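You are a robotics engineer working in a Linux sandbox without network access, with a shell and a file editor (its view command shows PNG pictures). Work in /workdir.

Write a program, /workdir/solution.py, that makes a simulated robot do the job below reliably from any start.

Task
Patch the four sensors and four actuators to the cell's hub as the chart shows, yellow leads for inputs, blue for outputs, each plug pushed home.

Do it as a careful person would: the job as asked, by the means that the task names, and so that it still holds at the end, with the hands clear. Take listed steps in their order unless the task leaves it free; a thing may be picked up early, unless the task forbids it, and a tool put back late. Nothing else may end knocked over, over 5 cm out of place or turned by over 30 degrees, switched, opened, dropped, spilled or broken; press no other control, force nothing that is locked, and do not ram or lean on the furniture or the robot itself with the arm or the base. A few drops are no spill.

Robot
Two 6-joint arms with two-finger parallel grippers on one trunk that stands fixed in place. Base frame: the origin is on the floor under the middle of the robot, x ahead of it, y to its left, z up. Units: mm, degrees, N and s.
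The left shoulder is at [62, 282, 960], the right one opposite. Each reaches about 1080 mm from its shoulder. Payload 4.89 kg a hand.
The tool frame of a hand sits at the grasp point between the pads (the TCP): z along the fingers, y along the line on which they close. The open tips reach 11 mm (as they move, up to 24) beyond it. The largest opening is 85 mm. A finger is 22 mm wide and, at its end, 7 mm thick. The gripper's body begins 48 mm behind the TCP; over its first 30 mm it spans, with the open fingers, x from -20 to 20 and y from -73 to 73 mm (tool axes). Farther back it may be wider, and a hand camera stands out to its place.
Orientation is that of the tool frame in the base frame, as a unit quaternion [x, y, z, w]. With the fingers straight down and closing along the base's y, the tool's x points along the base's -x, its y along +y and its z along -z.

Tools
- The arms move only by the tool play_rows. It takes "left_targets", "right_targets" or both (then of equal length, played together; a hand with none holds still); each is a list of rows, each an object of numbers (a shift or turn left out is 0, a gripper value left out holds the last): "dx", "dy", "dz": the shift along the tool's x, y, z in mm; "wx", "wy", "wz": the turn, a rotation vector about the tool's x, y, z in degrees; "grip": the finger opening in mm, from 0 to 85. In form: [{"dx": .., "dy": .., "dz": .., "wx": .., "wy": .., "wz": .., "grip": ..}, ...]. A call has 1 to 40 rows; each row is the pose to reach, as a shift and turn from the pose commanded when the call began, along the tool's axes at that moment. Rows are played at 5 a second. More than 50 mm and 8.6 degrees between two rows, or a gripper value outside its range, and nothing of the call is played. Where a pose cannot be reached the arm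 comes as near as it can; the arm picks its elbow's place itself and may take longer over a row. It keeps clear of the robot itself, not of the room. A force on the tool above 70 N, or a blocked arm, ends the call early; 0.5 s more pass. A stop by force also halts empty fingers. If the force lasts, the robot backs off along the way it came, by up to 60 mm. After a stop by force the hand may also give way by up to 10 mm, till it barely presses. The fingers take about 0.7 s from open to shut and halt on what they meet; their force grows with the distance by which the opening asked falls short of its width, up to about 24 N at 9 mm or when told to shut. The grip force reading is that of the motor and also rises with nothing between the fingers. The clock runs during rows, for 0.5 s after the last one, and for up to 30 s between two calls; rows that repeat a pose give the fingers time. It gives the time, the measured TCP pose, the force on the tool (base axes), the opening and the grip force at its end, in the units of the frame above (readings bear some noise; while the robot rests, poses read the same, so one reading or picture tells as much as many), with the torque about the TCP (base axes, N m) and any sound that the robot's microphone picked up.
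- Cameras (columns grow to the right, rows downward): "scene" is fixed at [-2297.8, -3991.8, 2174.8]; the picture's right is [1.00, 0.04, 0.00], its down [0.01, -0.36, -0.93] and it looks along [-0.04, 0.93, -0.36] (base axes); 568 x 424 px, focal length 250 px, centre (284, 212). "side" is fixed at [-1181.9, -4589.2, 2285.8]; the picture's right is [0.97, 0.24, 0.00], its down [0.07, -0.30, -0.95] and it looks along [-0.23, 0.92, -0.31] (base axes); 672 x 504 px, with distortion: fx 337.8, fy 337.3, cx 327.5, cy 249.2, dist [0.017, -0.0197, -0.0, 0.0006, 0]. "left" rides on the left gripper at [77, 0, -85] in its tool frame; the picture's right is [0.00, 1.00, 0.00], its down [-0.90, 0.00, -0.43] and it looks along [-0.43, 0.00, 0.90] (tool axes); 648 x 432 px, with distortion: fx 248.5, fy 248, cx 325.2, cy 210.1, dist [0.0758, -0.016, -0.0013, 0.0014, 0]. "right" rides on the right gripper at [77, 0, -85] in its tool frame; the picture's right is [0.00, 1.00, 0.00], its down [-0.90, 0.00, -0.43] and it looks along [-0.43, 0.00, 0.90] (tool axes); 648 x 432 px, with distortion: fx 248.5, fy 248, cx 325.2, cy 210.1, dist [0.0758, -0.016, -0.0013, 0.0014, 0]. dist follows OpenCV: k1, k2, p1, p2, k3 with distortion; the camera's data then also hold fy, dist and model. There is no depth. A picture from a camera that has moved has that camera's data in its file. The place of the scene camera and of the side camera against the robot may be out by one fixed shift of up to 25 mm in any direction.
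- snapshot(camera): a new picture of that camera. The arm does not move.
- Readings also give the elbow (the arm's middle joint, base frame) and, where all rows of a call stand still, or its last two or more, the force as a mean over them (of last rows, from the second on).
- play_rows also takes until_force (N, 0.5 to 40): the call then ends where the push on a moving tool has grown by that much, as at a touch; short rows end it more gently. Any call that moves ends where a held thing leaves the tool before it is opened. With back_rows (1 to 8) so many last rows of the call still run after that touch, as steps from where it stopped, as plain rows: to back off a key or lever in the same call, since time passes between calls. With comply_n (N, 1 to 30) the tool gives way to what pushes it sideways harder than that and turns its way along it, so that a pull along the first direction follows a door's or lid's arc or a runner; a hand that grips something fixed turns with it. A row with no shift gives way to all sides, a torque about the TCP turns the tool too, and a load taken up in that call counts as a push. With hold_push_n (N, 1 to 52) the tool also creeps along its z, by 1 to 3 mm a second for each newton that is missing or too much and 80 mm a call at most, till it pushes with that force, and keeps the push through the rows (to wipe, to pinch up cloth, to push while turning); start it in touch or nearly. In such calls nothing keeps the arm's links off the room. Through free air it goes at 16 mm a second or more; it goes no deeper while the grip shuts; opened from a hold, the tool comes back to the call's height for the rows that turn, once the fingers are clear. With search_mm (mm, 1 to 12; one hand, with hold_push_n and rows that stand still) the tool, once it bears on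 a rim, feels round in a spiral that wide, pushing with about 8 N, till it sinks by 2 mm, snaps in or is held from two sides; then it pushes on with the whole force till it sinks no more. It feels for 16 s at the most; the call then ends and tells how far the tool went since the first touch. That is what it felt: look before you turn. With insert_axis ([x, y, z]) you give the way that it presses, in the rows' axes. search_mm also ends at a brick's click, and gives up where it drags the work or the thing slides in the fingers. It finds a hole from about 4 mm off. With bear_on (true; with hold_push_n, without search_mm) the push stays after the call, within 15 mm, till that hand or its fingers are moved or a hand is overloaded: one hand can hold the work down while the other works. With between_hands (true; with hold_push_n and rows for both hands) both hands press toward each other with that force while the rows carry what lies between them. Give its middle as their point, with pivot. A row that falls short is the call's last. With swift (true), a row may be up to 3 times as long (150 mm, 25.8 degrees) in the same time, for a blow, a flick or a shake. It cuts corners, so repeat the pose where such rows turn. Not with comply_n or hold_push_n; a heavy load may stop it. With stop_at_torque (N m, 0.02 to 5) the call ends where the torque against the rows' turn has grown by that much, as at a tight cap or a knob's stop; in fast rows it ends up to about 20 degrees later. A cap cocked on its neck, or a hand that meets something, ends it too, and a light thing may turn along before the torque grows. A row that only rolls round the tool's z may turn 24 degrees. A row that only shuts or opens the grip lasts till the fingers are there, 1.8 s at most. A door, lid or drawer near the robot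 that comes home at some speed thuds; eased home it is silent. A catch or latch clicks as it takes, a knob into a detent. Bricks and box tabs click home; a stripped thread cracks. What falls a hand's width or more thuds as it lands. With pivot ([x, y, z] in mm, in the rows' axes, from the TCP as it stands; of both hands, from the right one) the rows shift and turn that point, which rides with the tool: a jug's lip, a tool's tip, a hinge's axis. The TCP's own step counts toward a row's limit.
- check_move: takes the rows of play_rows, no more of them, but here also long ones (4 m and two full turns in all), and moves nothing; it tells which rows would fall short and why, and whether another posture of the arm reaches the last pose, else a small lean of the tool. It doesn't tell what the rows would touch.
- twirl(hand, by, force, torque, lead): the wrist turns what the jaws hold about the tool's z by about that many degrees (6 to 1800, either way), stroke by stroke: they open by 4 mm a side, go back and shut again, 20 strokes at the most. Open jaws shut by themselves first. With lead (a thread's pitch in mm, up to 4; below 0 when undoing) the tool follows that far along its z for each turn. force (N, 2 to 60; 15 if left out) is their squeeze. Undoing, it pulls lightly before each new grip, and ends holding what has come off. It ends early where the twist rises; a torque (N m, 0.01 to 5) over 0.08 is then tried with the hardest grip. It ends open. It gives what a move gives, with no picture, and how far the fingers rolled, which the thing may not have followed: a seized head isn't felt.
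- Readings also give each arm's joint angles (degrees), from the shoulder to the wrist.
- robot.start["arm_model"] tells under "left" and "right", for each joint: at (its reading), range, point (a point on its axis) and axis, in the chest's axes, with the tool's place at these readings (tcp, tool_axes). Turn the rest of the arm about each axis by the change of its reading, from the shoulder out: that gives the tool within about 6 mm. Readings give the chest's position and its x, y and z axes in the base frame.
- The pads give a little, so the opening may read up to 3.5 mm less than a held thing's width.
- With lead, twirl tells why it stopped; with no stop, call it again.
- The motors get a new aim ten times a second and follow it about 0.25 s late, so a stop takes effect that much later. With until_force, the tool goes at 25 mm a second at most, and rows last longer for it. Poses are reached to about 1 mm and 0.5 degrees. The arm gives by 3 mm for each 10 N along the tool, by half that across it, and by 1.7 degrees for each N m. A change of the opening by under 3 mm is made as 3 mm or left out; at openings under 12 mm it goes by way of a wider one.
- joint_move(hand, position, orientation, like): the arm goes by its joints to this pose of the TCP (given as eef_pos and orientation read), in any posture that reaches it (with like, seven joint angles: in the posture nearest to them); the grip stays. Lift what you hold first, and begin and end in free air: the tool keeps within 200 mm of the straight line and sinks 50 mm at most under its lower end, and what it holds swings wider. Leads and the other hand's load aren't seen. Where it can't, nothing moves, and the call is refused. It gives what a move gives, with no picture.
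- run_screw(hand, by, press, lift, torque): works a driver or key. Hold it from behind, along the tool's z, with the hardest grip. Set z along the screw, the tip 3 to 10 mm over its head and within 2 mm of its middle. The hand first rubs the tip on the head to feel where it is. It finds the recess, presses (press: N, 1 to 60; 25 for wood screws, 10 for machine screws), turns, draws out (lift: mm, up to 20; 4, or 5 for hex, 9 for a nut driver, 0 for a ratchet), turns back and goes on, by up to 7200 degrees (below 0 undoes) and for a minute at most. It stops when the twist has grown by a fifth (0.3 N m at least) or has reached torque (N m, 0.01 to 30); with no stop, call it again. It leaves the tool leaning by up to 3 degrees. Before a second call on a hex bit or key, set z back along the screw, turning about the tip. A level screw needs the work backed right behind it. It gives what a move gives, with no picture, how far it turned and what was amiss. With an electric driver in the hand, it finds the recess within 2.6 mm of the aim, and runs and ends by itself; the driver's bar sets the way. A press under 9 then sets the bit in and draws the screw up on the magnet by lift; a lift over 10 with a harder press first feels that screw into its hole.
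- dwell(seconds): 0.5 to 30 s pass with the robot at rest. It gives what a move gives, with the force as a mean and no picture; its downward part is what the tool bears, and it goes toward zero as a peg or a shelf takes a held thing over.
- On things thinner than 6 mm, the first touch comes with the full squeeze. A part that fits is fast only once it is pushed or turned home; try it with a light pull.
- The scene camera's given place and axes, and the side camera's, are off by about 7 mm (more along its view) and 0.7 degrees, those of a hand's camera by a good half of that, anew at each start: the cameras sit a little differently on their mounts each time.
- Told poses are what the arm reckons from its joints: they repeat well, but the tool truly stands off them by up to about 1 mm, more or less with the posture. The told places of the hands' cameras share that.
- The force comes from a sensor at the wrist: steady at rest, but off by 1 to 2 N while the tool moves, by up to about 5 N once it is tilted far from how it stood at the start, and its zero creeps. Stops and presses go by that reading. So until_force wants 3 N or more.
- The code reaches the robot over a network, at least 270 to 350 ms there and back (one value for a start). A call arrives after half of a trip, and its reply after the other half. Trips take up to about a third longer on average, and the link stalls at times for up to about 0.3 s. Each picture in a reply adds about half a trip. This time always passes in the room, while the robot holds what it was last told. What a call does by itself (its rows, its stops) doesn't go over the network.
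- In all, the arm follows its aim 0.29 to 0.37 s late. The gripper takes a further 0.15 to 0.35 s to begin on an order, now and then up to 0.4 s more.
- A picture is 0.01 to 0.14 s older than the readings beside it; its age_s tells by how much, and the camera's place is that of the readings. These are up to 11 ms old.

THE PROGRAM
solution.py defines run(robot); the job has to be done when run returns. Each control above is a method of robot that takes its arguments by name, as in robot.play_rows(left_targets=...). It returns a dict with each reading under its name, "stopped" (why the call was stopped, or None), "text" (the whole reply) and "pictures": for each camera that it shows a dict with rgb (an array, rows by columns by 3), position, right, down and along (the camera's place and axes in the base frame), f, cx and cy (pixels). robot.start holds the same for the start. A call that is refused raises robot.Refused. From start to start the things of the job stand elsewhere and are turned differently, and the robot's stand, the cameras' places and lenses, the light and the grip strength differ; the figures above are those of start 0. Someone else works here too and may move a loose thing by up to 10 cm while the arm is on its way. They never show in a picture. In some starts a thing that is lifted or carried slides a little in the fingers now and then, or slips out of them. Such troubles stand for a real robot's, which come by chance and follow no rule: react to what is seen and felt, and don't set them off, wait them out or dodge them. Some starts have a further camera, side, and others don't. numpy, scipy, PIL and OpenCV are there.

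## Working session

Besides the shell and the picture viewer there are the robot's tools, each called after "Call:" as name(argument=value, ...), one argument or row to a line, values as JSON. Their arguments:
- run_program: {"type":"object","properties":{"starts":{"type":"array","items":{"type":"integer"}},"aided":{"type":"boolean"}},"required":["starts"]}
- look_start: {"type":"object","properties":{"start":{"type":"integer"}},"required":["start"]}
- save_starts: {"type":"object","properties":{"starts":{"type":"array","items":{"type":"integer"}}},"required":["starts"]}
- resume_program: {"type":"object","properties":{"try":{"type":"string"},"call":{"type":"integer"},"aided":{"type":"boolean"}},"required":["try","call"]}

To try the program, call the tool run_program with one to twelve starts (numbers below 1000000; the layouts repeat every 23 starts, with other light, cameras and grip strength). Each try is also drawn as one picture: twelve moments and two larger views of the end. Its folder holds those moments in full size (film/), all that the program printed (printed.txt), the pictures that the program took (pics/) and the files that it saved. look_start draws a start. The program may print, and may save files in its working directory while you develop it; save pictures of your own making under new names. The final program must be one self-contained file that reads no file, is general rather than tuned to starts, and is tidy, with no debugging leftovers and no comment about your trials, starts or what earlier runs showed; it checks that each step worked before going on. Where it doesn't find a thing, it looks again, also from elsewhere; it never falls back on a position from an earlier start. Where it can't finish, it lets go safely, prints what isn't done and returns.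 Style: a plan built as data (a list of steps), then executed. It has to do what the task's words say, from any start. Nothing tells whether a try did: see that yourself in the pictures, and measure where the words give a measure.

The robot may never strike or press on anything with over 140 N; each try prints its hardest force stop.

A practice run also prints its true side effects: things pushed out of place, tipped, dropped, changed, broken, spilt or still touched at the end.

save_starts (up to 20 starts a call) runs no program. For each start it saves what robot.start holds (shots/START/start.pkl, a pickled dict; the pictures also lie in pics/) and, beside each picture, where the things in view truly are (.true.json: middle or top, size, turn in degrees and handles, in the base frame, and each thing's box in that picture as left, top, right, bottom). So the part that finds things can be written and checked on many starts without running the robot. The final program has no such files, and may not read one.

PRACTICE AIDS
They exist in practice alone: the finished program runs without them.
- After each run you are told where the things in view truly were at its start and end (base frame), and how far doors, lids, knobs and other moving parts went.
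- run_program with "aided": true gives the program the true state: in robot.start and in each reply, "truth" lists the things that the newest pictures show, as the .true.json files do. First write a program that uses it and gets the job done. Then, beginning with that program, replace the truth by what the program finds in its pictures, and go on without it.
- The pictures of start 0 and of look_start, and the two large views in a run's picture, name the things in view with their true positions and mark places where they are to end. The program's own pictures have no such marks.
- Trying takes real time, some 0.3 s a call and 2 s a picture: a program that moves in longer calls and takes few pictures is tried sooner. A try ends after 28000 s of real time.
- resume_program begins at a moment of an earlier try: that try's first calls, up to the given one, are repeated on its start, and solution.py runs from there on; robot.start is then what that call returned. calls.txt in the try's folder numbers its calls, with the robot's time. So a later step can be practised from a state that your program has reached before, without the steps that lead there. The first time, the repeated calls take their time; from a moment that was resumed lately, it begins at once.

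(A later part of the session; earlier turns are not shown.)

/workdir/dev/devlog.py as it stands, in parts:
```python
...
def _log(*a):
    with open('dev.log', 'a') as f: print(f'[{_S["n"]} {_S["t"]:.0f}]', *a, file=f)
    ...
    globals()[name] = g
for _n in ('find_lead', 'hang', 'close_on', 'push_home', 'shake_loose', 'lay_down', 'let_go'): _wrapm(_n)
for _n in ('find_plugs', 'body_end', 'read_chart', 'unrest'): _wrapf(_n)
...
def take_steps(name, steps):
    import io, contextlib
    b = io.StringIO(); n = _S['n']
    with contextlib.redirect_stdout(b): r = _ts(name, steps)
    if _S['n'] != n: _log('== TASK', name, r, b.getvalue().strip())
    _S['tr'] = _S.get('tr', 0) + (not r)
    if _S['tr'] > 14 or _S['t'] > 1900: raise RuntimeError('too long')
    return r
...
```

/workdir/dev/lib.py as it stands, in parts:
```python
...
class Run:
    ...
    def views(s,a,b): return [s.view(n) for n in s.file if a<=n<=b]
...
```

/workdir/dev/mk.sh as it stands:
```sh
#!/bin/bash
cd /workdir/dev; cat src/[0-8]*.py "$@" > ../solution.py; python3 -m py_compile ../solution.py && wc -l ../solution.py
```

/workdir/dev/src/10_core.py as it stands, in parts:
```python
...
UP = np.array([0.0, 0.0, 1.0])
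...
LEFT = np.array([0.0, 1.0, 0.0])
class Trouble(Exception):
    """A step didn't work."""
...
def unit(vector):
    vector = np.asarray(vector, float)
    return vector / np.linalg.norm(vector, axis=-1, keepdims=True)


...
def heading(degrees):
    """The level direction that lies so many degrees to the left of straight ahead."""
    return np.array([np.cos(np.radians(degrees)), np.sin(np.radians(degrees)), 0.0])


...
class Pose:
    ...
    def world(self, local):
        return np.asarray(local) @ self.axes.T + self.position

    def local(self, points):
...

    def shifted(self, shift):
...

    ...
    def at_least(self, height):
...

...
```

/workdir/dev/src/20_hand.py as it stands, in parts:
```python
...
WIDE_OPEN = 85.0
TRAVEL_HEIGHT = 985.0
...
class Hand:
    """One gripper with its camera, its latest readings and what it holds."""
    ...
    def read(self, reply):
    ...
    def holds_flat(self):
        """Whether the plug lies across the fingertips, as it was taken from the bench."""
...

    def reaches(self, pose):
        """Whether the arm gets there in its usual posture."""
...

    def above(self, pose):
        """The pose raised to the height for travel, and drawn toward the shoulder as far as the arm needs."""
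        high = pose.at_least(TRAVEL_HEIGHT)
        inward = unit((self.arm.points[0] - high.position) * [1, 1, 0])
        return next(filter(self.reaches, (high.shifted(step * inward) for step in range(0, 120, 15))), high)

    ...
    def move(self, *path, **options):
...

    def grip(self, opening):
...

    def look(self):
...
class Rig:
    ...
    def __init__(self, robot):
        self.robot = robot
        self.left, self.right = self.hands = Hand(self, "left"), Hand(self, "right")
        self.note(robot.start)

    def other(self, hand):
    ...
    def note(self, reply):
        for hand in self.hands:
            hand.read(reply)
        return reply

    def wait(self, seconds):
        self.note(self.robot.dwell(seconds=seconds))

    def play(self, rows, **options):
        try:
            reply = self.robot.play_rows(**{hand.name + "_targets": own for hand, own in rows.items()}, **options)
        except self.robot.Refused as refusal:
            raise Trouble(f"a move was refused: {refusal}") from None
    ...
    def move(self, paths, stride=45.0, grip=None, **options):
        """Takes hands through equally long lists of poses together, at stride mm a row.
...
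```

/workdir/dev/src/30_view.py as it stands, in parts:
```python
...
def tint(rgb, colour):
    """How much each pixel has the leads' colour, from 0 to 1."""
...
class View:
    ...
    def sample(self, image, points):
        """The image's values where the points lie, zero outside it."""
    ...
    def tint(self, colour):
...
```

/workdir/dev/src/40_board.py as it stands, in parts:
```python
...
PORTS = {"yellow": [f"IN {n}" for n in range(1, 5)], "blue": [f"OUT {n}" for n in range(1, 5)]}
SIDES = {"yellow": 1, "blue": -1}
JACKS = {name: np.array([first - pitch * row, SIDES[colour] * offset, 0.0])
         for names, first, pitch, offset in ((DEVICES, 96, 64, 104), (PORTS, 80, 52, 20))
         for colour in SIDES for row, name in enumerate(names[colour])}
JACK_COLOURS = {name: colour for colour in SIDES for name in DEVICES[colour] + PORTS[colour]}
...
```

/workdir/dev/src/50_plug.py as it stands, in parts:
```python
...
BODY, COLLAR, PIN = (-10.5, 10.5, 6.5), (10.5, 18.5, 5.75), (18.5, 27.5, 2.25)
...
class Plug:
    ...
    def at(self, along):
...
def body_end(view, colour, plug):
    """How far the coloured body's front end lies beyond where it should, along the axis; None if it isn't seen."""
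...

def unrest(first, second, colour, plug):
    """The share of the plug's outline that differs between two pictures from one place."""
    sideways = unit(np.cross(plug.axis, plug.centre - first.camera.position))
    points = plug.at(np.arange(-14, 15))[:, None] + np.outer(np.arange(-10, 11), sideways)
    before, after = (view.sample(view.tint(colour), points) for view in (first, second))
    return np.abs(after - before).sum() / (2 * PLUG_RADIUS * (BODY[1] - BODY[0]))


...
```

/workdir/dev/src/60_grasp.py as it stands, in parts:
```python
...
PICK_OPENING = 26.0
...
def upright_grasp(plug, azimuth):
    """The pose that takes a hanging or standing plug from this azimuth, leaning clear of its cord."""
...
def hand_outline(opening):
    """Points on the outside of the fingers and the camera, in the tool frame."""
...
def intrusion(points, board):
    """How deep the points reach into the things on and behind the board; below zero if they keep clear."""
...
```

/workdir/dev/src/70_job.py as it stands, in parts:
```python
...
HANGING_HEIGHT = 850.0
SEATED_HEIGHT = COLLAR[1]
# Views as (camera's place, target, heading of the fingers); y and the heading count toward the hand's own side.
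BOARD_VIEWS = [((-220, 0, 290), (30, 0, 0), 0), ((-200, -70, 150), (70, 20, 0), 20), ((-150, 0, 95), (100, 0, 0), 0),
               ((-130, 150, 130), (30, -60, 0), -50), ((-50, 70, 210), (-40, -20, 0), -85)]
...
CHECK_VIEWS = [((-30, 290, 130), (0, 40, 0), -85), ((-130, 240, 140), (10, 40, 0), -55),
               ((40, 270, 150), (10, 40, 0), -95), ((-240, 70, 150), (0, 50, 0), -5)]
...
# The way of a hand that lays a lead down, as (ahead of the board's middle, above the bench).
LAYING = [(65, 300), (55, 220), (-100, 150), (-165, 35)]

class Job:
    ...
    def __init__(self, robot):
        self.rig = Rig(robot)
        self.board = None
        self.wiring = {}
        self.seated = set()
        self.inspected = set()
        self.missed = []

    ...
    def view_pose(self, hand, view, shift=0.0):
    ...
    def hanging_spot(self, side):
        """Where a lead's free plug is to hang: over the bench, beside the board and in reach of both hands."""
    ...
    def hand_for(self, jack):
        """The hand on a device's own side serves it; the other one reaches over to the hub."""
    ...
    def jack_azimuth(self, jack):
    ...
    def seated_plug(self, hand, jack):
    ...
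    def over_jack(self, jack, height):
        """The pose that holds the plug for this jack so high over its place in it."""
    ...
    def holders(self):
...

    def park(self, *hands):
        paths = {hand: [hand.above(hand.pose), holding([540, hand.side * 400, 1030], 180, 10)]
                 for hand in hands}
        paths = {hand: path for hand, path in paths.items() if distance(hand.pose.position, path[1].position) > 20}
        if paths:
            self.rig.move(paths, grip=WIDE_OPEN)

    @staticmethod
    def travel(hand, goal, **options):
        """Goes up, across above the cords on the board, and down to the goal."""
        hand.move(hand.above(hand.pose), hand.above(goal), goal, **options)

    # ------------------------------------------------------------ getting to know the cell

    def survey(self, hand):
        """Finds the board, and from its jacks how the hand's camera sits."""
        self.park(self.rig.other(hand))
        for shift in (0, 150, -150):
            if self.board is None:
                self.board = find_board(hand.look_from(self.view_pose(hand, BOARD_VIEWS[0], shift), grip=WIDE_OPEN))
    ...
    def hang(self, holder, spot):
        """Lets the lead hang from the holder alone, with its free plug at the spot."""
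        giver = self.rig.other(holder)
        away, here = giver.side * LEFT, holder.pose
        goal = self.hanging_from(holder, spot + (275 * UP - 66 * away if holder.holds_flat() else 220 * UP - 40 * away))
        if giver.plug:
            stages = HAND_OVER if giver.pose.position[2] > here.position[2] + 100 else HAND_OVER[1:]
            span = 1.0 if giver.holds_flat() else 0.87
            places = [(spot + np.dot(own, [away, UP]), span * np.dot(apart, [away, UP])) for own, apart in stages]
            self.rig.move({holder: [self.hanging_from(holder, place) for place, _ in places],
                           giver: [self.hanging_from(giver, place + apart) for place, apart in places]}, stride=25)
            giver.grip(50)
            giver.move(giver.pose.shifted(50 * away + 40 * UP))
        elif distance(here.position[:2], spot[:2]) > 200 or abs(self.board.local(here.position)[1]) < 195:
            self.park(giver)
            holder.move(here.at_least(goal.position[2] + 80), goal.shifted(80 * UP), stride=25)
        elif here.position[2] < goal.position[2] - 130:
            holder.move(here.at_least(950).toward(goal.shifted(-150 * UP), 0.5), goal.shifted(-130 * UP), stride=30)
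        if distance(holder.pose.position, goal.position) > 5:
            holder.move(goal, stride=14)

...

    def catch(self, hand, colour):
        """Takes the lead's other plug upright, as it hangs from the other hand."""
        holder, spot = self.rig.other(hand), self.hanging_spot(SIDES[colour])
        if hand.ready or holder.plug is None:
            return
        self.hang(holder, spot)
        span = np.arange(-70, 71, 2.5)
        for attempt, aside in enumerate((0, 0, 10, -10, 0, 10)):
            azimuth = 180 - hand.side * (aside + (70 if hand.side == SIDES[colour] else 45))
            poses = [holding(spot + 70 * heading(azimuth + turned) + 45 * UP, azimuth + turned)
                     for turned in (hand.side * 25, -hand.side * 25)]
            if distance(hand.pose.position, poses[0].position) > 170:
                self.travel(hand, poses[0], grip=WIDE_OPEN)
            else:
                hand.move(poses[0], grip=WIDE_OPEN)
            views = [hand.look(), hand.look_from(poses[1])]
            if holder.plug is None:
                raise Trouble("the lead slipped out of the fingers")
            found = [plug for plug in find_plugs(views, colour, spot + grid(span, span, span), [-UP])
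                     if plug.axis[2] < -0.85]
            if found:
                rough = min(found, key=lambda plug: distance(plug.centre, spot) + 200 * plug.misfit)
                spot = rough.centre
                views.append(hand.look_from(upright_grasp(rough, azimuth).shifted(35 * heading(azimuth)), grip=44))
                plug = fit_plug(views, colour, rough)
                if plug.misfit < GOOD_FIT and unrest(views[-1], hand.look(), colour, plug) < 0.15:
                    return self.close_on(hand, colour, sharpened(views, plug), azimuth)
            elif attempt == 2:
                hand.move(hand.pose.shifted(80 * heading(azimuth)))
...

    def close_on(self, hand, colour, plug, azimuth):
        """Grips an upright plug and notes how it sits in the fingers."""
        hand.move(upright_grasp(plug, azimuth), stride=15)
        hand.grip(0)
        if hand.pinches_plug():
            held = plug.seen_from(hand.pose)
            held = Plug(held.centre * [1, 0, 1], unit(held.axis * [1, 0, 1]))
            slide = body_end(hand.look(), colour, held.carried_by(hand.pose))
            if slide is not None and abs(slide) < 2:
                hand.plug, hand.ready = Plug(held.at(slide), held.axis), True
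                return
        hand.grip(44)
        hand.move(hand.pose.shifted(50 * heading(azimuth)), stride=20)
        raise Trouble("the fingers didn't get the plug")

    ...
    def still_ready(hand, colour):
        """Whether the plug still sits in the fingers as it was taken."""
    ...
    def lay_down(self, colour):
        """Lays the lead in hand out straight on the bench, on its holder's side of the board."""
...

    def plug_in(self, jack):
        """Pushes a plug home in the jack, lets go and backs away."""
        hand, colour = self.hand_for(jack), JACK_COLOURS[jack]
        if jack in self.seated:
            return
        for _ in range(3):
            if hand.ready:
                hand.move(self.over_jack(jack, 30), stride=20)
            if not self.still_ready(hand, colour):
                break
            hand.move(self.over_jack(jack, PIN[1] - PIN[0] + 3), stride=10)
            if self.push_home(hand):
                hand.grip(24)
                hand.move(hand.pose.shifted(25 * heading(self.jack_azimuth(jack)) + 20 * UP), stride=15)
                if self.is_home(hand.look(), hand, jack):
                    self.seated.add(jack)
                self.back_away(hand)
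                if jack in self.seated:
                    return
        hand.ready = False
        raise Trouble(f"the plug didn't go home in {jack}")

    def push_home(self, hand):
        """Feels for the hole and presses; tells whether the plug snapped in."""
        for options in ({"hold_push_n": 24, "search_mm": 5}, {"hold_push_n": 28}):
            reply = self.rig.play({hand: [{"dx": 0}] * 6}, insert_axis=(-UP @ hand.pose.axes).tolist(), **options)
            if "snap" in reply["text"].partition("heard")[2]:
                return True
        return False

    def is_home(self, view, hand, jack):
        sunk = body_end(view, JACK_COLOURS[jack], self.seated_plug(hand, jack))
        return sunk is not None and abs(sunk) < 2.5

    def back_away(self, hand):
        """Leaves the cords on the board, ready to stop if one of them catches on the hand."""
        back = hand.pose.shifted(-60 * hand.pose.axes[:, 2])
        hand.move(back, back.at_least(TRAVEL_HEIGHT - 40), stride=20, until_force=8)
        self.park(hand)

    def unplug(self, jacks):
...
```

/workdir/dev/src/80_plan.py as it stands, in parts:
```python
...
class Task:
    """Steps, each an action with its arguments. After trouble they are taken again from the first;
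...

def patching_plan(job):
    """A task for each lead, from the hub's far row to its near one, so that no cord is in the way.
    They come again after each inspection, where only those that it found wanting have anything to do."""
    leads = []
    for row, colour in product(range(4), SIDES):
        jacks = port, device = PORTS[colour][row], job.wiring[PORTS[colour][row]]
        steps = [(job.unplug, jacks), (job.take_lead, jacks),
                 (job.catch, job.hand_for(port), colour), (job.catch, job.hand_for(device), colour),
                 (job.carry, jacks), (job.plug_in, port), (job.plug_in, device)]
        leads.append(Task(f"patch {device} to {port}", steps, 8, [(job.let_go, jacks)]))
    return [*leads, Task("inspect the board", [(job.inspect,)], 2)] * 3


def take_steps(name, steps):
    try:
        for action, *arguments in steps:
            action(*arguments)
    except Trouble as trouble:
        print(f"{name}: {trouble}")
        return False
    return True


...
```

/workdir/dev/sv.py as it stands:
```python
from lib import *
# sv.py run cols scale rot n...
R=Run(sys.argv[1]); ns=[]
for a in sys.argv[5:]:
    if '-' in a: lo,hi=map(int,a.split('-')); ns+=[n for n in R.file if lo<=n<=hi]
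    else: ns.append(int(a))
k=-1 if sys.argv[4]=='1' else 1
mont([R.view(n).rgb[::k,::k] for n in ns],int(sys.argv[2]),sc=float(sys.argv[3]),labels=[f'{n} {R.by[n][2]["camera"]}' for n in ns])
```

View /workdir/view/v.png

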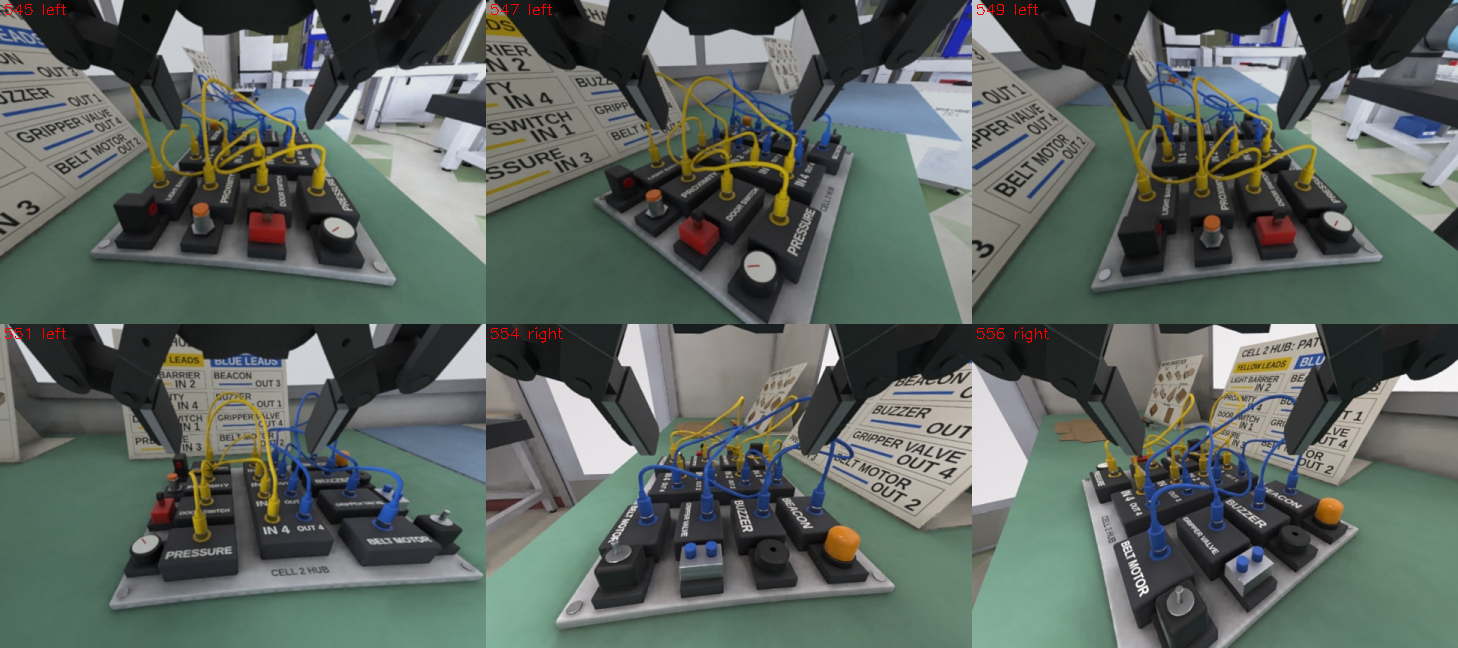

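```bash
cd /workdir/dev; python3 - <<'E'
p='src/20_hand.py'; s=open(p).read()
s=s.replace('''    def above(self, pose):
        """The pose raised to the height for travel, and drawn toward the shoulder as far as the arm needs."""
        high = pose.at_least(TRAVEL_HEIGHT)
''','''    def above(self, pose, height=TRAVEL_HEIGHT):
        """The pose raised to the height, and drawn toward the shoulder as far as the arm needs."""
        high = pose.at_least(height)
''')
s=s.replace('''        self.left, self.right = self.hands = Hand(self, "left"), Hand(self, "right")
''','''        self.left, self.right = self.hands = Hand(self, "left"), Hand(self, "right")
        self.sounds = ""
''')
s=s.replace('''            hand.read(reply)
        return reply
''','''            hand.read(reply)
        self.sounds += reply.get("heard") or ""
        return reply

    def heard(self, sound):
        """Whether there has been such a sound since this was last asked."""
        times = self.sounds.count(sound)
        self.sounds = self.sounds.replace(sound, "")
        return times > 0
''')
open(p,'w').write(s)

p='src/70_job.py'; s=open(p).read()
s=s.replace("        self.inspected = set()\n","")
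s=s.replace("LAYING = [(65, 300), (55, 220), (-100, 150), (-165, 35)]","LAYING = [(85, 300), (85, 200), (-20, 130), (-80, 35)]")
s=s.replace("holder.move(here.at_least(goal.position[2] + 80), goal.shifted(80 * UP), stride=25)","holder.move(holder.above(here, goal.position[2] + 80), holder.above(goal.shifted(80 * UP)), stride=25)")
s=s.replace('''    def catch(self, hand, colour):
        """Takes the lead's other plug upright, as it hangs from the other hand."""
        holder, spot = self.rig.other(hand), self.hanging_spot(SIDES[colour])
        if hand.ready or holder.plug is None:
            return
''','''    def catch(self, jack, jacks):
        """Takes the plug for this jack upright, as it hangs from the other hand."""
        hand, colour = self.hand_for(jack), JACK_COLOURS[jack]
        holder, spot = self.rig.other(hand), self.hanging_spot(SIDES[colour])
        if hand.ready or holder.plug is None or self.seated.intersection(jacks):
            return
''')
s=s.replace('''                     if plug.axis[2] < -0.85]
''','''                     if plug.axis[2] < -0.65 and self.can_take(hand, upright_grasp(plug, azimuth))]
''')
s=s.replace('''    def close_on(self, hand, colour, plug, azimuth):''','''    @staticmethod
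    def can_take(hand, grasp):
        return hand.reaches(grasp) and intrusion(grasp.world(hand_outline(44)), hand.board) < -10

    def close_on(self, hand, colour, plug, azimuth):''')
s=s.replace('''        hand.grip(44)
        hand.move(hand.pose.shifted(50 * heading(azimuth)), stride=20)
        raise''','''        self.let_go(hand)
        raise''')
a=s.index("    def plug_in(self, jack):")
s=s[:a]+'''    def plug_in(self, jack):
        """Pushes a plug home in the jack."""
        hand, colour = self.hand_for(jack), JACK_COLOURS[jack]
        if jack in self.seated:
            return
        for _ in range(3):
            if hand.ready:
                hand.move(self.over_jack(jack, 30), stride=20)
            if not self.still_ready(hand, colour):
                break
            hand.move(self.over_jack(jack, PIN_LENGTH + 3), stride=10)
            if self.push_home(hand, self.over_jack(jack, 0)):
                self.seated.add(jack)
                return
        hand.ready = False
        raise Trouble(f"the plug didn't go home in {jack}")

    def push_home(self, hand, home):
        """Feels for the hole and presses; tells whether the plug snapped in."""
        self.rig.heard("snap")
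        self.rig.play({hand: [{"dx": 0}] * 6}, insert_axis=(-UP @ hand.pose.axes).tolist(), hold_push_n=24, search_mm=5)
        if self.rig.heard("snap"):
            return True
        if hand.pose.position[2] < home.position[2] + PIN_LENGTH - 1:
            hand.move(hand.pose.shifted(-24 * UP), stride=1.5, until_force=20)
        return self.rig.heard("snap")

    @staticmethod
    def let_go(hand):
        """Opens just enough for an upright plug, and backs away from it and its cord."""
        hand.grip(24)
        back = hand.pose.shifted(25 * unit(hand.pose.axes[:, 0] * [1, 1, 0]) + 20 * UP)
        hand.move(back, back.shifted(-60 * back.axes[:, 2]), stride=15)

    def leave(self, jack):
        """Takes the hand away from the plug that it has seated."""
        hand = self.hand_for(jack)
        if hand.plug:
            self.let_go(hand)
        self.park(hand)

    def confirm(self, jacks):
        """Makes sure that both plugs are still in, if one was heard to come out."""
        if self.rig.heard("pop"):
            self.inspect()
        if not self.seated.issuperset(jacks):
            raise Trouble("a plug has come out again")

    def inspect(self):
        """Looks at every seated plug, and forgets those that aren't home."""
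        doubtful = set(self.seated)
        for hand in self.rig.hands:
            for pose in filter(hand.reaches, (self.view_pose(hand, view) for view in CHECK_VIEWS)):
                if any(SIDES[JACK_COLOURS[jack]] == hand.side for jack in doubtful):
                    self.park(self.rig.other(hand))
                    self.travel(hand, pose, grip=WIDE_OPEN)
                    view = hand.look()
                    doubtful = {jack for jack in doubtful
                                if not stands_at(view, JACK_COLOURS[jack], self.seated_plug(hand, jack))}
        self.seated -= doubtful

    # ------------------------------------------------------------ after trouble

    def unplug(self, jacks):
        """Makes ready for a new try: draws a single seated plug out again if its partner can't follow it."""
        seated = self.seated.intersection(jacks)
        if len(seated) == 1 and not any(self.hand_for(jack).ready for jack in jacks if jack not in seated):
            jack = seated.pop()
            hand, azimuth = self.hand_for(jack), self.jack_azimuth(jack)
            other, plug = self.rig.other(hand), self.seated_plug(hand, jack)
            if other.plug:
                other.move(self.over_jack(jacks[jack == jacks[0]], 75).shifted(other.side * 30 * LEFT), stride=20)
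            else:
                self.park(other)
            grasp = upright_grasp(plug, azimuth)
            self.travel(hand, grasp.shifted(-60 * grasp.axes[:, 2]), grip=PICK_OPENING)
            self.close_on(hand, JACK_COLOURS[jack], plug, azimuth)
            hand.move(hand.pose.shifted(25 * UP), stride=4)
            self.seated.remove(jack)
            self.still_ready(hand, JACK_COLOURS[jack])
        if not seated:
            self.rise()

    def rise(self):
        """Lifts what the hands hold over the board clear of it."""
        low = [hand for hand in self.holders() if abs(self.board.local(hand.pose.position)[1]) < 195]
        if low:
            self.rig.move({hand: [hand.above(hand.pose)] for hand in low}, stride=25)

    def give_up(self, jacks):
        """Leaves the lead on the bench, or on the board if one of its plugs is in."""
        if self.holders() and not self.seated.intersection(jacks):
            self.rise()
            self.lay_down(JACK_COLOURS[jacks[0]])
        for hand in self.holders():
            self.let_go(hand)
        self.park(*self.rig.hands)
'''
s=s.replace("SEATED_HEIGHT = COLLAR[1]\n","SEATED_HEIGHT = COLLAR[1]\nPIN_LENGTH = PIN[1] - PIN[0]\n")
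open(p,'w').write(s)

p='src/50_plug.py'; s=open(p).read()
s=s.replace('''def unrest(''','''def stands_at(view, colour, plug):
    """Whether the picture shows a plug in this very place."""
    sunk = body_end(view, colour, plug)
    return sunk is not None and abs(sunk) < 2.6 and view.sample(view.tint(colour), plug.at(np.arange(-9, 5))).min() > 0.4


def unrest(''')
open(p,'w').write(s)

p='src/80_plan.py'; s=open(p).read()
a=s.index("def patching_plan"); b=s.index("def take_steps")
s=s[:a]+'''def patching_plan(job):
    """A task for each lead, from the hub's far row to its near one, so that no cord is in the way."""
    plan = []
    for row, colour in product(range(4), SIDES):
        jacks = port, device = PORTS[colour][row], job.wiring[PORTS[colour][row]]
        steps = [(job.unplug, jacks), (job.take_lead, jacks), (job.catch, port, jacks), (job.catch, device, jacks),
                 (job.carry, jacks), (job.plug_in, port), (job.leave, port), (job.plug_in, device),
                 (job.leave, device), (job.confirm, jacks)]
        plan.append(Task(f"patch {device} to {port}", steps, 12, [(job.give_up, jacks)]))
    return [*plan, Task("inspect the board", [(job.inspect,)], 2)]


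'''+s[b:]
open(p,'w').write(s)
E
cat > a14.py <<'E'
from lib import *
for s,a,b in ((0,469,477),(2,544,557),(4,520,537),(5,475,490),(6,465,482)):
    R=Run(f'012_start{s}')
    last=max(n for n,l in R.by.items() if 'search_mm' in l[2] and n<b)
    for vs in (R.views(last+5,b),R.views(1,25)):
        print('start',s,end=' ')
        for v in vs:
            B=R.boards[v.hand]
            print(v.hand[0],''.join('+' if stands_at(v,JACK_COLOURS[j],Plug(B.world(JACKS[j])+18.5*UP,-UP)) else '.' for j in JACKS if SIDES[JACK_COLOURS[j]]==(1 if v.hand=='left' else -1)),end=' ')
        print()
E
python3 a14.py
```

```text
start 0 l ++++++++ l +++.+.++ l +.+++..+ l +++++++. 
start 0 l ........ l ........ l ........ l ........ l ........ l ........ r ........ r ........ r ........ r ........ r ........ 
start 2 l ++++++++ l +++.+... l ...++..+ l +++++++. r ++++++.+ r +++++++. 
start 2 l ........ l ........ l ........ l ........ l ........ l ........ r ........ r ........ r ........ r ........ r ........ 
start 4 l ++++++++ l +++...+. l +.+++..+ l ++++++++ 
start 4 l ........ l ........ l ........ l ........ l ........ l ........ r ........ r ........ r ........ r ........ r ........ 
start 5 l ++++++++ l ++++..+. l +++++... l ++++++++ r +++++++. r +++++.+. r +++++.+. r ++++++++ 
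start 5 l ........ l ........ l ........ l ........ l ........ l ........ r ........ r ........ r ........ r ........ r ........ 
start 6 l ++++++++ l +++++.+. l +++++..+ 
start 6 l ........ l ........ l ........ l ........ l ........ l ........ r ........ r ........ r ........ r ........ r ........ 
```

```bash
cd /workdir/dev; cat > faults.py <<'E'

_F = {'lead': -1, 'done': set()}
def _drop(hand):
    _log('FAULT drop', hand.name)
    hand.rig.play({hand: [{'grip': 30.0}] * 4}); hand.rig.wait(1.0); hand.rig.play({hand: [{'grip': 0.0}] * 4})
def _once(k):
    if FAULTS.get(_F['lead']) == k and _F['lead'] not in _F['done']:
        _F['done'].add(_F['lead']); _log('FAULT', k); return True
def _hook(name, before=None, after=None):
    f = getattr(Job, name)
    def g(self, *a):
        if before: before(self, *a)
        r = f(self, *a)
        if after: after(self, *a)
        return r
    setattr(Job, name, g)
def _b_unplug(j, jacks): _F['lead'] = 2 * (int(jacks[0][-1]) - 1) + (jacks[0][0] == 'O')
def _a_hang(j, holder, spot):
    if holder.holds_flat() and _once('drop_flat'): _drop(holder)
    elif not holder.holds_flat() and _once('drop_upright'): _drop(holder)
    elif not holder.holds_flat() and _once('lay'): j.lay_down('yellow' if _F['lead'] % 2 == 0 else 'blue'); raise Trouble('laid')
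def _b_hang(j, holder, spot):
    if len(j.holders()) == 2 and _once('drop_handover'): _drop(holder); raise Trouble('dropped')
def _b_plug(j, jack):
    h = j.hand_for(jack); port = jack.startswith(('IN', 'OUT'))
    if port and _once('port_slid'): h.ready = False
    if port and _once('port_drop'): _drop(h)
    if port and _once('dev_drop_early'): _drop(j.rig.other(h))
    if port and _once('both_drop'): _drop(h); _drop(j.rig.other(h))
    if not port and _once('dev_slid'): h.ready = False
    if not port and _once('dev_drop'): _drop(h)
_hook('unplug', before=_b_unplug); _hook('hang', before=_b_hang, after=_a_hang); _hook('plug_in', before=_b_plug)
E
echo "FAULTS={0:'drop_flat',1:'port_slid',2:'dev_slid',3:'dev_drop',4:'port_drop',5:'lay',6:'drop_upright',7:'drop_handover'}" > f1.py
sed -i "s/'lay_down', 'let_go')/'lay_down', 'give_up', 'inspect')/; s/_S\['t'\] > 1900/_S['t'] > 2600/; s/_S\['tr'\] > 14/_S['tr'] > 20/" devlog.py
./mk.sh devlog.py faults.py f1.py
```

```text
1372 ../solution.py
```

Call:
run_program(
  starts=[8,9],
  aided=true,
)

```text
start 8: the program ran to its end; ended at 904 s after 450 calls; force stops 0; side effects: io yellow a on the floor; io yellow b on the floor; picture: runs/013_start8/film.png
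truly, at the start (base frame, mm): yellow lead middle [856.0, 213.0, 743.0]; yellow plug middle [702.0, 236.0, 746.0], turned -99.0 degrees; yellow lead middle [793.0, 259.0, 743.0]; yellow plug middle [637.0, 263.0, 746.0], turned -91.0 degrees; yellow plug middle [950.0, 257.0, 746.0], turned -91.0 degrees; yellow lead middle [811.0, 356.0, 745.0]; yellow plug middle [664.0, 409.0, 746.0], turned -107.0 degrees; yellow plug middle [959.0, 305.0, 746.0], turned -110.0 degrees; yellow lead middle [827.0, 384.0, 743.0]; yellow plug middle [675.0, 349.0, 746.0], turned -82.0 degrees; yellow plug middle [978.0, 427.0, 746.0], turned -77.0 degrees; blue lead middle [812.0, -209.0, 743.0]; blue plug middle [655.0, -210.0, 746.0], turned -90.0 degrees; blue plug middle [969.0, -209.0, 746.0], turned -90.0 degrees; blue lead middle [812.0, -286.0, 744.0]; blue plug middle [660.0, -247.0, 746.0], turned -111.0 degrees
truly, at the end (base frame, mm): yellow lead middle [961.0, 259.0, 746.0]; yellow plug middle [874.0, 305.0, 747.0], turned 164.0 degrees; yellow plug middle [982.0, 150.0, 746.0], turned -78.0 degrees; yellow lead middle [917.0, 70.0, 861.0]; yellow plug middle [923.0, 114.0, 791.0], turned -164.0 degrees; yellow plug middle [853.0, 30.0, 792.0], turned 130.0 degrees; yellow lead middle [149.0, 205.0, 4.0]; yellow plug middle [-5.0, 228.0, 7.0], turned -106.0 degrees; yellow plug middle [294.0, 150.0, 7.0], turned -122.0 degrees; yellow lead middle [880.0, 90.0, 833.0]; yellow plug middle [793.0, 114.0, 791.0], turned 161.0 degrees; yellow plug middle [906.0, 30.0, 791.0], turned 148.0 degrees; blue lead middle [819.0, -77.0, 839.0]; blue plug middle [728.0, -95.0, 791.0], turned 18.0 degrees; blue plug middle [854.0, -10.0, 791.0], turned 29.0 degrees; blue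 lead middle [812.0, -280.0, 745.0]
truly, parts that move: brown spares box lid turns from 90 (shut) to 0 (open) degrees: 0 at the start, 0 to 0 on the way, 0 at the end; brown spares box lid flap turns from 90 (shut) to 0 (open) degrees: 0 at the start, 0 to 0 on the way, 0 at the end; brown spares box right lid wing turns from 90 (shut) to 0 (open) degrees: 0 at the start, 0 to 0 on the way, 0 at the end; brown spares box left lid wing turns from 90 (shut) to 0 (open) degrees: 0 at the start, 0 to 0 on the way, 0 at the end; brown spares box right back ear turns from 90 (shut) to 0 (open) degrees: 0 at the start, 0 to 0 on the way, 0 at the end; brown spares box back wall turns from 90 (shut) to 0 (open) degrees: -0 at the start, -0 to -0 on the way, -0 at the end; brown spares box left back ear turns from 90 (shut) to 0 (open) degrees: 0 at the start, 0 to 0 on the way, 0 at the end; brown spares box right side turns from 90 (shut) to 0 (open) degrees: -0 at the start, -0 to -0 on the way, -0 at the end
values = cv2.remap(image, padded, None, cv2.INTER_LINEAR)
cv2.error: OpenCV(4.12.0) /io/opencv/modules/imgproc/src/imgwarp.cpp:1703: error: (-215:Assertion failed) !_map1.empty() in function 'remap'


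seated 8 t 902.9 troubles 6

start 9: the program ran to its end; ended at 1222 s after 589 calls; force stops 0; side effects: none; picture: runs/013_start9/film.png
truly, at the start (base frame, mm): yellow lead middle [798.0, 231.0, 743.0]; yellow plug middle [642.0, 244.0, 746.0], turned -94.0 degrees; yellow plug middle [954.0, 221.0, 746.0], turned -94.0 degrees; yellow lead middle [825.0, 272.0, 743.0]; yellow plug middle [669.0, 282.0, 746.0], turned -93.0 degrees; yellow plug middle [982.0, 264.0, 746.0], turned -93.0 degrees; yellow lead middle [781.0, 290.0, 746.0]; yellow plug middle [626.0, 310.0, 746.0], turned 86.0 degrees; yellow plug middle [931.0, 246.0, 746.0], turned 69.0 degrees; yellow lead middle [874.0, 346.0, 743.0]; yellow plug middle [721.0, 382.0, 746.0], turned -102.0 degrees; yellow plug middle [1024.0, 301.0, 746.0], turned -112.0 degrees; blue lead middle [822.0, -218.0, 743.0]; blue plug middle [665.0, -222.0, 746.0], turned -89.0 degrees; blue plug middle [978.0, -214.0, 746.0], turned -87.0 degrees; blue lead middle [810.0, -257.0, 745.0]
truly, at the end (base frame, mm): yellow lead middle [873.0, 84.0, 810.0]; yellow plug middle [793.0, 114.0, 791.0], turned 88.0 degrees; yellow lead middle [789.0, 101.0, 827.0]; yellow plug middle [728.0, 114.0, 791.0], turned 173.0 degrees; yellow plug middle [802.0, 30.0, 791.0], turned -121.0 degrees; yellow lead middle [919.0, 69.0, 859.0]; yellow plug middle [923.0, 114.0, 791.0], turned -128.0 degrees; yellow plug middle [854.0, 29.0, 791.0], turned 88.0 degrees; yellow lead middle [826.0, 44.0, 840.0]; yellow plug middle [858.0, 114.0, 791.0], turned 128.0 degrees; yellow plug middle [750.0, 30.0, 791.0], turned 93.0 degrees; blue lead middle [880.0, -54.0, 862.0]; blue plug middle [923.0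, -95.0, 791.0], turned 9.0 degrees; blue plug middle [801.0, -10.0, 791.0], turned 29.0 degrees; blue lead middle [818.0, -71.0, 830.0]; blue plug middle [728.0, -94.0, 791.0], turned 22.0 degrees
truly, parts that move: brown spares box right lid wing turns from 90 (shut) to 0 (open) degrees: 0 at the start, 0 to 0 on the way, 0 at the end; brown spares box lid flap turns from 90 (shut) to 0 (open) degrees: 0 at the start, 0 to 0 on the way, 0 at the end; brown spares box lid turns from 90 (shut) to 0 (open) degrees: 0 at the start, 0 to 0 on the way, 0 at the end; brown spares box left lid wing turns from 90 (shut) to 0 (open) degrees: 0 at the start, 0 to 0 on the way, 0 at the end; brown spares box right back ear turns from 90 (shut) to 0 (open) degrees: 0 at the start, 0 to 0 on the way, 0 at the end; brown spares box back wall turns from 90 (shut) to 0 (open) degrees: -0 at the start, -0 to -0 on the way, -0 at the end; brown spares box left back ear turns from 90 (shut) to 0 (open) degrees: 0 at the start, 0 to 0 on the way, 0 at the end
values = cv2.remap(image, padded, None, cv2.INTER_LINEAR)
cv2.error: OpenCV(4.12.0) /io/opencv/modules/imgproc/src/imgwarp.cpp:1703: error: (-215:Assertion failed) !_map1.empty() in function 'remap'


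seated 14 t 1221.3 troubles 7
```

```bash
cd /workdir/runs; for s in 8 9; do echo == $s; grep -E "TASK|FAULT|left the tool|out of reach|heard: (thud|crack|pop)|-> find_lead|shake|lay_down|line .* in " 013_start$s/dev.log | sed -E 's/== TASK (.*) False .*: /\1 FAIL /' | cut -c1-170 | tail -n +4; done
```

```text
== 8
[31 55]   -> find_lead (left,(V,V),P[669.2 407.3 744.8][-96.  29.   5.]m0.09,Pose[670.  407.  763.8]r-17)
[38 73] FAULT drop_flat
[38 73] FAULT drop left
[39 75]     play_rows [] None heard: thud, thud ('left', [721.0, 358.7, 1139.1], [0.3, 0.2, -0.5], 29.6)
[45 87] patch DOOR SWITCH to IN 1 FAIL the lead slipped out of the fingers
[50 99]   -> find_lead (left,(V,V),P[679.5 350.8 745.9][-96. -26.   6.]m0.09,Pose[680.5 351.1 764.8]r15)
[57 117]     play_rows [] None heard: thud, thud ('left', [720.8, 359.2, 1139.2], [-0.2, 0.7, -0.8], 12.8)
[97 193] == TASK patch DOOR SWITCH to IN 1 True 
[101 198]   -> find_lead (right,(V,V),P[ 776.2 -331.1  746.1][-100.    2.    1.]m0.10,Pose[ 776.4 -331.1  765.1]r-1)
[134 258] FAULT port_slid
[134 258] patch BUZZER to OUT 1 FAIL the plug didn't go home in OUT 1
[165 322] == TASK patch BUZZER to OUT 1 True 
[169 328]   -> find_lead (left,(V,V),P[641.8 234.  747.4][-100.   -6.    8.]m0.10,Pose[643.3 234.1 766.3]r3)
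[209 405] FAULT dev_slid
[209 405] patch LIGHT BARRIER to IN 2 FAIL the plug didn't go home in LIGHT BARRIER
[215 418]     play_rows [] None heard: pop ('right', [843.3, 28.4, 834.2], [0.6, 0.8, -1.0], 12.8)
[252 497] == TASK patch LIGHT BARRIER to IN 2 True 
[256 504]   -> find_lead (right,(V,V),P[ 660.7 -210.1  745.5][-100.    1.   -9.]m0.09,Pose[ 658.9 -210.1  764.4]r-1)
[296 589] FAULT dev_drop
[296 589] FAULT drop right
[299 595] patch BELT MOTOR to OUT 2 FAIL the plug didn't go home in BELT MOTOR
[305 608]     play_rows [] None heard: pop ('left', [843.4, -10.0, 836.6], [-1.1, -0.3, -0.3], 12.8)
[342 685] == TASK patch BELT MOTOR to OUT 2 True 
[347 696]   -> find_lead (left,(V,V),P[708.1 227.1 746.3][-100.    7.    1.]m0.10,Pose[708.5 230.7 766.7]r-4)
[380 759] FAULT port_drop
[380 759] FAULT drop right
[383 766] patch PRESSURE to IN 3 FAIL the plug didn't go home in IN 3
[402 805] shake_loose (left)
[421 842] lay_down (yellow)
[425 858] patch PRESSURE to IN 3 FAIL no plug hung still where it could be taken
  File "solution.py", line 1335, in run
  File "solution.py", line 1261, in run
  File "solution.py", line 1251, in execute
  File "solution.py", line 1251, in <genexpr>
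  File "solution.py", line 1325, in take_steps
  File "solution.py", line 1243, in take_steps
  File "solution.py", line 961, in take_lead
  File "solution.py", line 1302, in g
  File "solution.py", line 948, in find_lead
  File "solution.py", line 1310, in g
  File "solution.py", line 694, in find_plugs
  File "solution.py", line 347, in sample
== 9
[31 57]   -> find_lead (left,(V,V),P[648.2 244.6 746.6][-100.    8.    1.]m0.10,Pose[648.4 244.6 765.6]r-5)
[38 75] FAULT drop_flat
[38 75] FAULT drop left
[45 89] patch DOOR SWITCH to IN 1 FAIL the lead slipped out of the fingers
[50 101]   -> find_lead (left,(V,V),P[616.8 472.2 746.6][-100.   -9.    1.]m0.09,Pose[616.9 472.2 765.6]r5)
[97 201] == TASK patch DOOR SWITCH to IN 1 True 
[101 206]   -> find_lead (right,(V,V),P[ 655.5 -365.3  743.4][-100.   -5.   -6.]m0.08,Pose[ 654.4 -365.3  762.4]r3)
[134 270] FAULT port_slid
[134 270] patch BUZZER to OUT 1 FAIL the plug didn't go home in OUT 1
[165 336] == TASK patch BUZZER to OUT 1 True 
[169 340]   -> find_lead (left,(V,V),P[632.3 319.5 743.8][-100.    2.    5.]m0.09,Pose[633.2 319.4 762.7]r-1)
[209 421] FAULT dev_slid
[209 421] patch LIGHT BARRIER to IN 2 FAIL the plug didn't go home in LIGHT BARRIER
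[215 434]     play_rows [] None heard: pop ('right', [843.4, 28.3, 834.1], [1.7, 1.0, -3.3], 12.7)
[252 511] == TASK patch LIGHT BARRIER to IN 2 True 
[256 519]   -> find_lead (right,(V,V),P[ 657.6 -260.8  744.7][-100.    3.   -7.]m0.09,Pose[ 656.2 -260.7  763.6]r-2)
[296 598] FAULT dev_drop
[296 598] FAULT drop right
[299 605] patch BELT MOTOR to OUT 2 FAIL the plug didn't go home in BELT MOTOR
[305 620]     play_rows [] None heard: pop ('left', [844.6, -8.1, 833.7], [0.7, -0.7, 1.5], 12.7)
[341 700] == TASK patch BELT MOTOR to OUT 2 True 
[346 709]   -> find_lead (left,(V,V),P[673.6 292.  744.4][-100.   -1.   -7.]m0.09,Pose[672.4 292.  763.4]r0)
[379 774] FAULT port_drop
[379 774] FAULT drop right
[382 782] patch PRESSURE to IN 3 FAIL the plug didn't go home in IN 3
[413 851] == TASK patch PRESSURE to IN 3 True 
[417 856]   -> find_lead (right,(V,V),P[ 792.8 -285.2  745.3][-96. -27.   0.]m0.11,Pose[ 792.9 -285.2  764.3]r16)
[437 899] FAULT lay
[437 899] lay_down (blue)
[443 923] patch BEACON to OUT 3 FAIL laid
[447 928]   -> find_lead (right,(V,V),P[ 670.  -226.8  747.5][-100.   -0.   -9.]m0.10,Pose[ 668.3 -226.8  766.4]r0)
[494 1026] == TASK patch BEACON to OUT 3 True 
[498 1031]   -> find_lead (left,(V,V),P[747.2 385.  747.6][-99. -16.  -1.]m0.11,Pose[747.1 385.  766.6]r9)
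[518 1075] FAULT drop_upright
[518 1075] FAULT drop right
[525 1088] patch PROXIMITY to IN 4 FAIL the lead slipped out of the fingers
[530 1101]   -> find_lead (left,(V,V),P[637.2 380.8 747.9][-36.  93.   2.]m0.09,Pose[637.4 380.4 766.9]r-69)
[577 1201] == TASK patch PROXIMITY to IN 4 True 
  File "solution.py", line 1335, in run
  File "solution.py", line 1261, in run
  File "solution.py", line 1251, in execute
  File "solution.py", line 1251, in <genexpr>
  File "solution.py", line 1325, in take_steps
  File "solution.py", line 1243, in take_steps
  File "solution.py", line 961, in take_lead
  File "solution.py", line 1302, in g
  File "solution.py", line 948, in find_lead
  File "solution.py", line 1310, in g
  File "solution.py", line 694, in find_plugs
  File "solution.py", line 347, in sample
```

```bash
cd /workdir/runs; awk -F'[][ ]' '$2>=380 && $2<=450' 013_start8/dev.log | cut -c1-230 | head -32; cd ../dev; python3 sv.py 013_start8 3 0.75 1 387-393 407-410
```

```text
[380 759]    body_end 0.25
[380 759]    ready left True 12.8 [(array([ 2.4, -0.7,  1.1]), 1)]
[380 759] FAULT port_drop
[380 759] FAULT drop right
[383 766] == TASK patch PRESSURE to IN 3 False patch PRESSURE to IN 3: the plug didn't go home in IN 3
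[384 768] hang (left,[720.9 289.7 850. ])
[391 786]    find_plugs (P[749.4 291.1 862.8][-73.  28. -62.]m0.10)
[396 795]    find_plugs (P[748.7 290.7 863.1][-72.  29. -63.]m0.10)
[401 803]    find_plugs (P[749.  290.8 862.8][-73.  28. -63.]m0.11)
[402 805] shake_loose (left)
[410 822]    find_plugs (P[743.9 294.8 861.6][-71.  34. -62.]m0.11)
[415 831]    find_plugs (P[743.6 294.6 861.6][-73.  33. -60.]m0.10)
[420 839]    find_plugs (P[743.9 294.8 861.4][-73.  31. -61.]m0.10)
[421 842] lay_down (yellow)
[422 847] hang (left,[720.9 289.7 850. ])
[425 858] == TASK patch PRESSURE to IN 3 False patch PRESSURE to IN 3: no plug hung still where it could be taken
[425 858] find_lead (yellow)
[429 863]    find_plugs (P[793.2 115.7 792.3][-24.  41. -88.]m0.20,P[855.6  28.1 786.2][-13.  36. -92.]m0.25,P[957.9 190.6 782.4][-93. -35.  11.]m0.33,P[799.2 106.  781.4][ 60. -77.  21.]m0.33)
[433 870]    find_plugs (P[923.1 114.9 791.1][-23.  36. -90.]m0.18,P[794.9 114.9 791.7][  5.  51. -86.]m0.21,P[981.8 155.5 737.7][-54.  84.   7.]m0.23,P[854.   33.8 793.2][ -1.  44. -90.]m0.23,P[906.2  31.5 790.8][-15.  41. -90.]m
[437 878]    find_plugs ()
[441 886]    find_plugs (P[852.8  29.4 792.1][-28.  13. -95.]m0.17,P[792.9 112.6 793.8][-44. -10. -89.]m0.22,P[904.3  29.5 790.5][-32.   7. -95.]m0.22,P[919.9 112.7 793.3][-37.  -3. -93.]m0.23)
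[445 894]    find_plugs (P[794.5 113.5 789.3][-52.  17. -84.]m0.26)
[450 903] Traceback (most recent call last):
```

View /workdir/view/v.png

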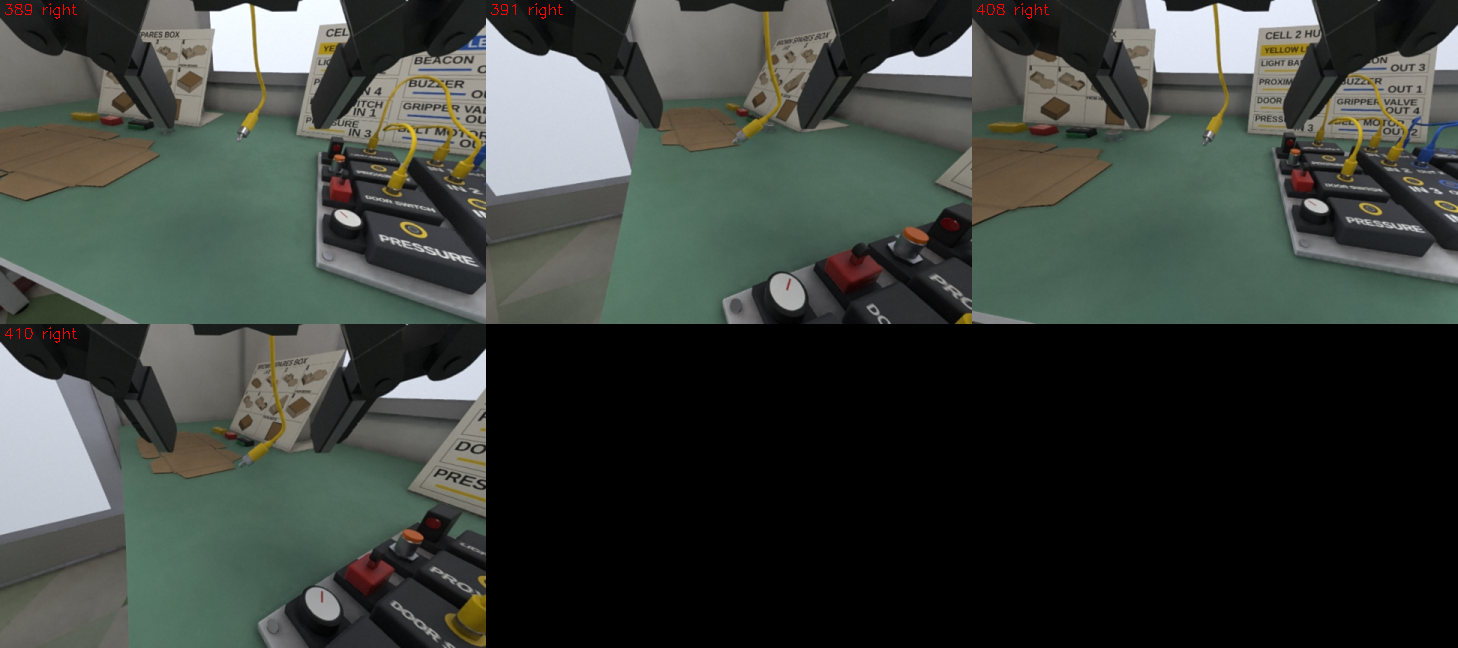

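```bash
cd /workdir/dev; python3 sv.py 013_start8 2 1 1 426-433; cat > a14.py <<'E'
from lib import *
R=Run('013_start8')
for n in range(421,434):
    l=R.by[n]; r=l[3]
    print(n,l[1][:4],r.get('time_s'),r.get('left_eef_pos'),r.get('left_grip_width'),[(t['name'][7:],t['centre'],t.get('tilt')) for t in r.get('truth') or [] if 'yellow' in t['name'] and t['centre'][1]>130])
E
python3 a14.py
```

```text
421 dwel 842.4 [719.7, 340.2, 1080.3] 12.8 [('lead', [746.0, 298.0, 996.0], None), ('plug', [722.0, 330.0, 1060.0], 4), ('plug', [740.0, 297.0, 858.0], 52)]
422 play 846.8 [719.7, 340.1, 1080.3] 12.8 [('lead', [747.0, 298.0, 996.0], None), ('plug', [722.0, 330.0, 1060.0], 4), ('plug', [740.0, 297.0, 858.0], 52)]
423 play 853.0 [734.6, 289.2, 784.3] 12.8 [('lead', [854.0, 313.0, 768.0], None), ('plug', [744.0, 289.0, 764.0], 4), ('plug', [962.0, 287.0, 747.0], 90)]
424 play 855.2 [734.7, 289.2, 784.4] 49.6 [('lead', [916.0, 326.0, 746.0], None), ('plug', [823.0, 303.0, 747.0], 90), ('plug', [978.0, 255.0, 747.0], 90)]
425 play 858.4 [533.8, 400.9, 1042.7] 85.2 [('lead', [939.0, 295.0, 746.0], None), ('plug', [844.0, 314.0, 747.0], 90), ('plug', [982.0, 198.0, 746.0], 90)]
426 play 861.2 [758.7, 264.2, 950.8] 85.2 [('lead', [940.0, 281.0, 746.0], None), ('plug', [841.0, 305.0, 747.0], 90), ('plug', [987.0, 181.0, 747.0], 90)]
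427 snap None None None [('lead', [945.0, 283.0, 746.0], None), ('plug', [851.0, 307.0, 747.0], 90), ('plug', [987.0, 181.0, 747.0], 90), ('lead', [149.0, 205.0, 4.0], None), ('plug', [294.0, 150.0, 7.0], 90)]
428 play 863.3 [757.0, 316.6, 952.6] 85.2 [('lead', [982.0, 276.0, 746.0], None), ('plug', [900.0, 318.0, 747.0], 90), ('plug', [985.0, 175.0, 747.0], 90), ('lead', [149.0, 205.0, 4.0], None), ('plug', [294.0, 150.0, 7.0], 90)]
429 snap None None None [('lead', [990.0, 277.0, 746.0], None), ('plug', [913.0, 320.0, 747.0], 90), ('plug', [985.0, 175.0, 747.0], 90), ('lead', [149.0, 205.0, 4.0], None), ('plug', [294.0, 150.0, 7.0], 90)]
430 play 868.1 [889.0, 262.6, 960.4] 85.2 [('lead', [1041.0, 230.0, 747.0], None), ('plug', [1017.0, 312.0, 747.0], 90), ('plug', [972.0, 165.0, 746.0], 90), ('lead', [149.0, 205.0, 4.0], None), ('plug', [294.0, 150.0, 7.0], 90)]
431 snap None None None [('lead', [1040.0, 231.0, 747.0], None), ('plug', [1015.0, 313.0, 747.0], 90), ('plug', [972.0, 165.0, 746.0], 90)]
432 play 870.1 [888.2, 316.6, 960.5] 85.2 [('lead', [1033.0, 237.0, 747.0], None), ('plug', [999.0, 316.0, 747.0], 90), ('plug', [973.0, 166.0, 746.0], 90)]
433 snap None None None [('lead', [1032.0, 238.0, 747.0], None), ('plug', [996.0, 316.0, 747.0], 90), ('plug', [974.0, 166.0, 746.0], 90)]
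```

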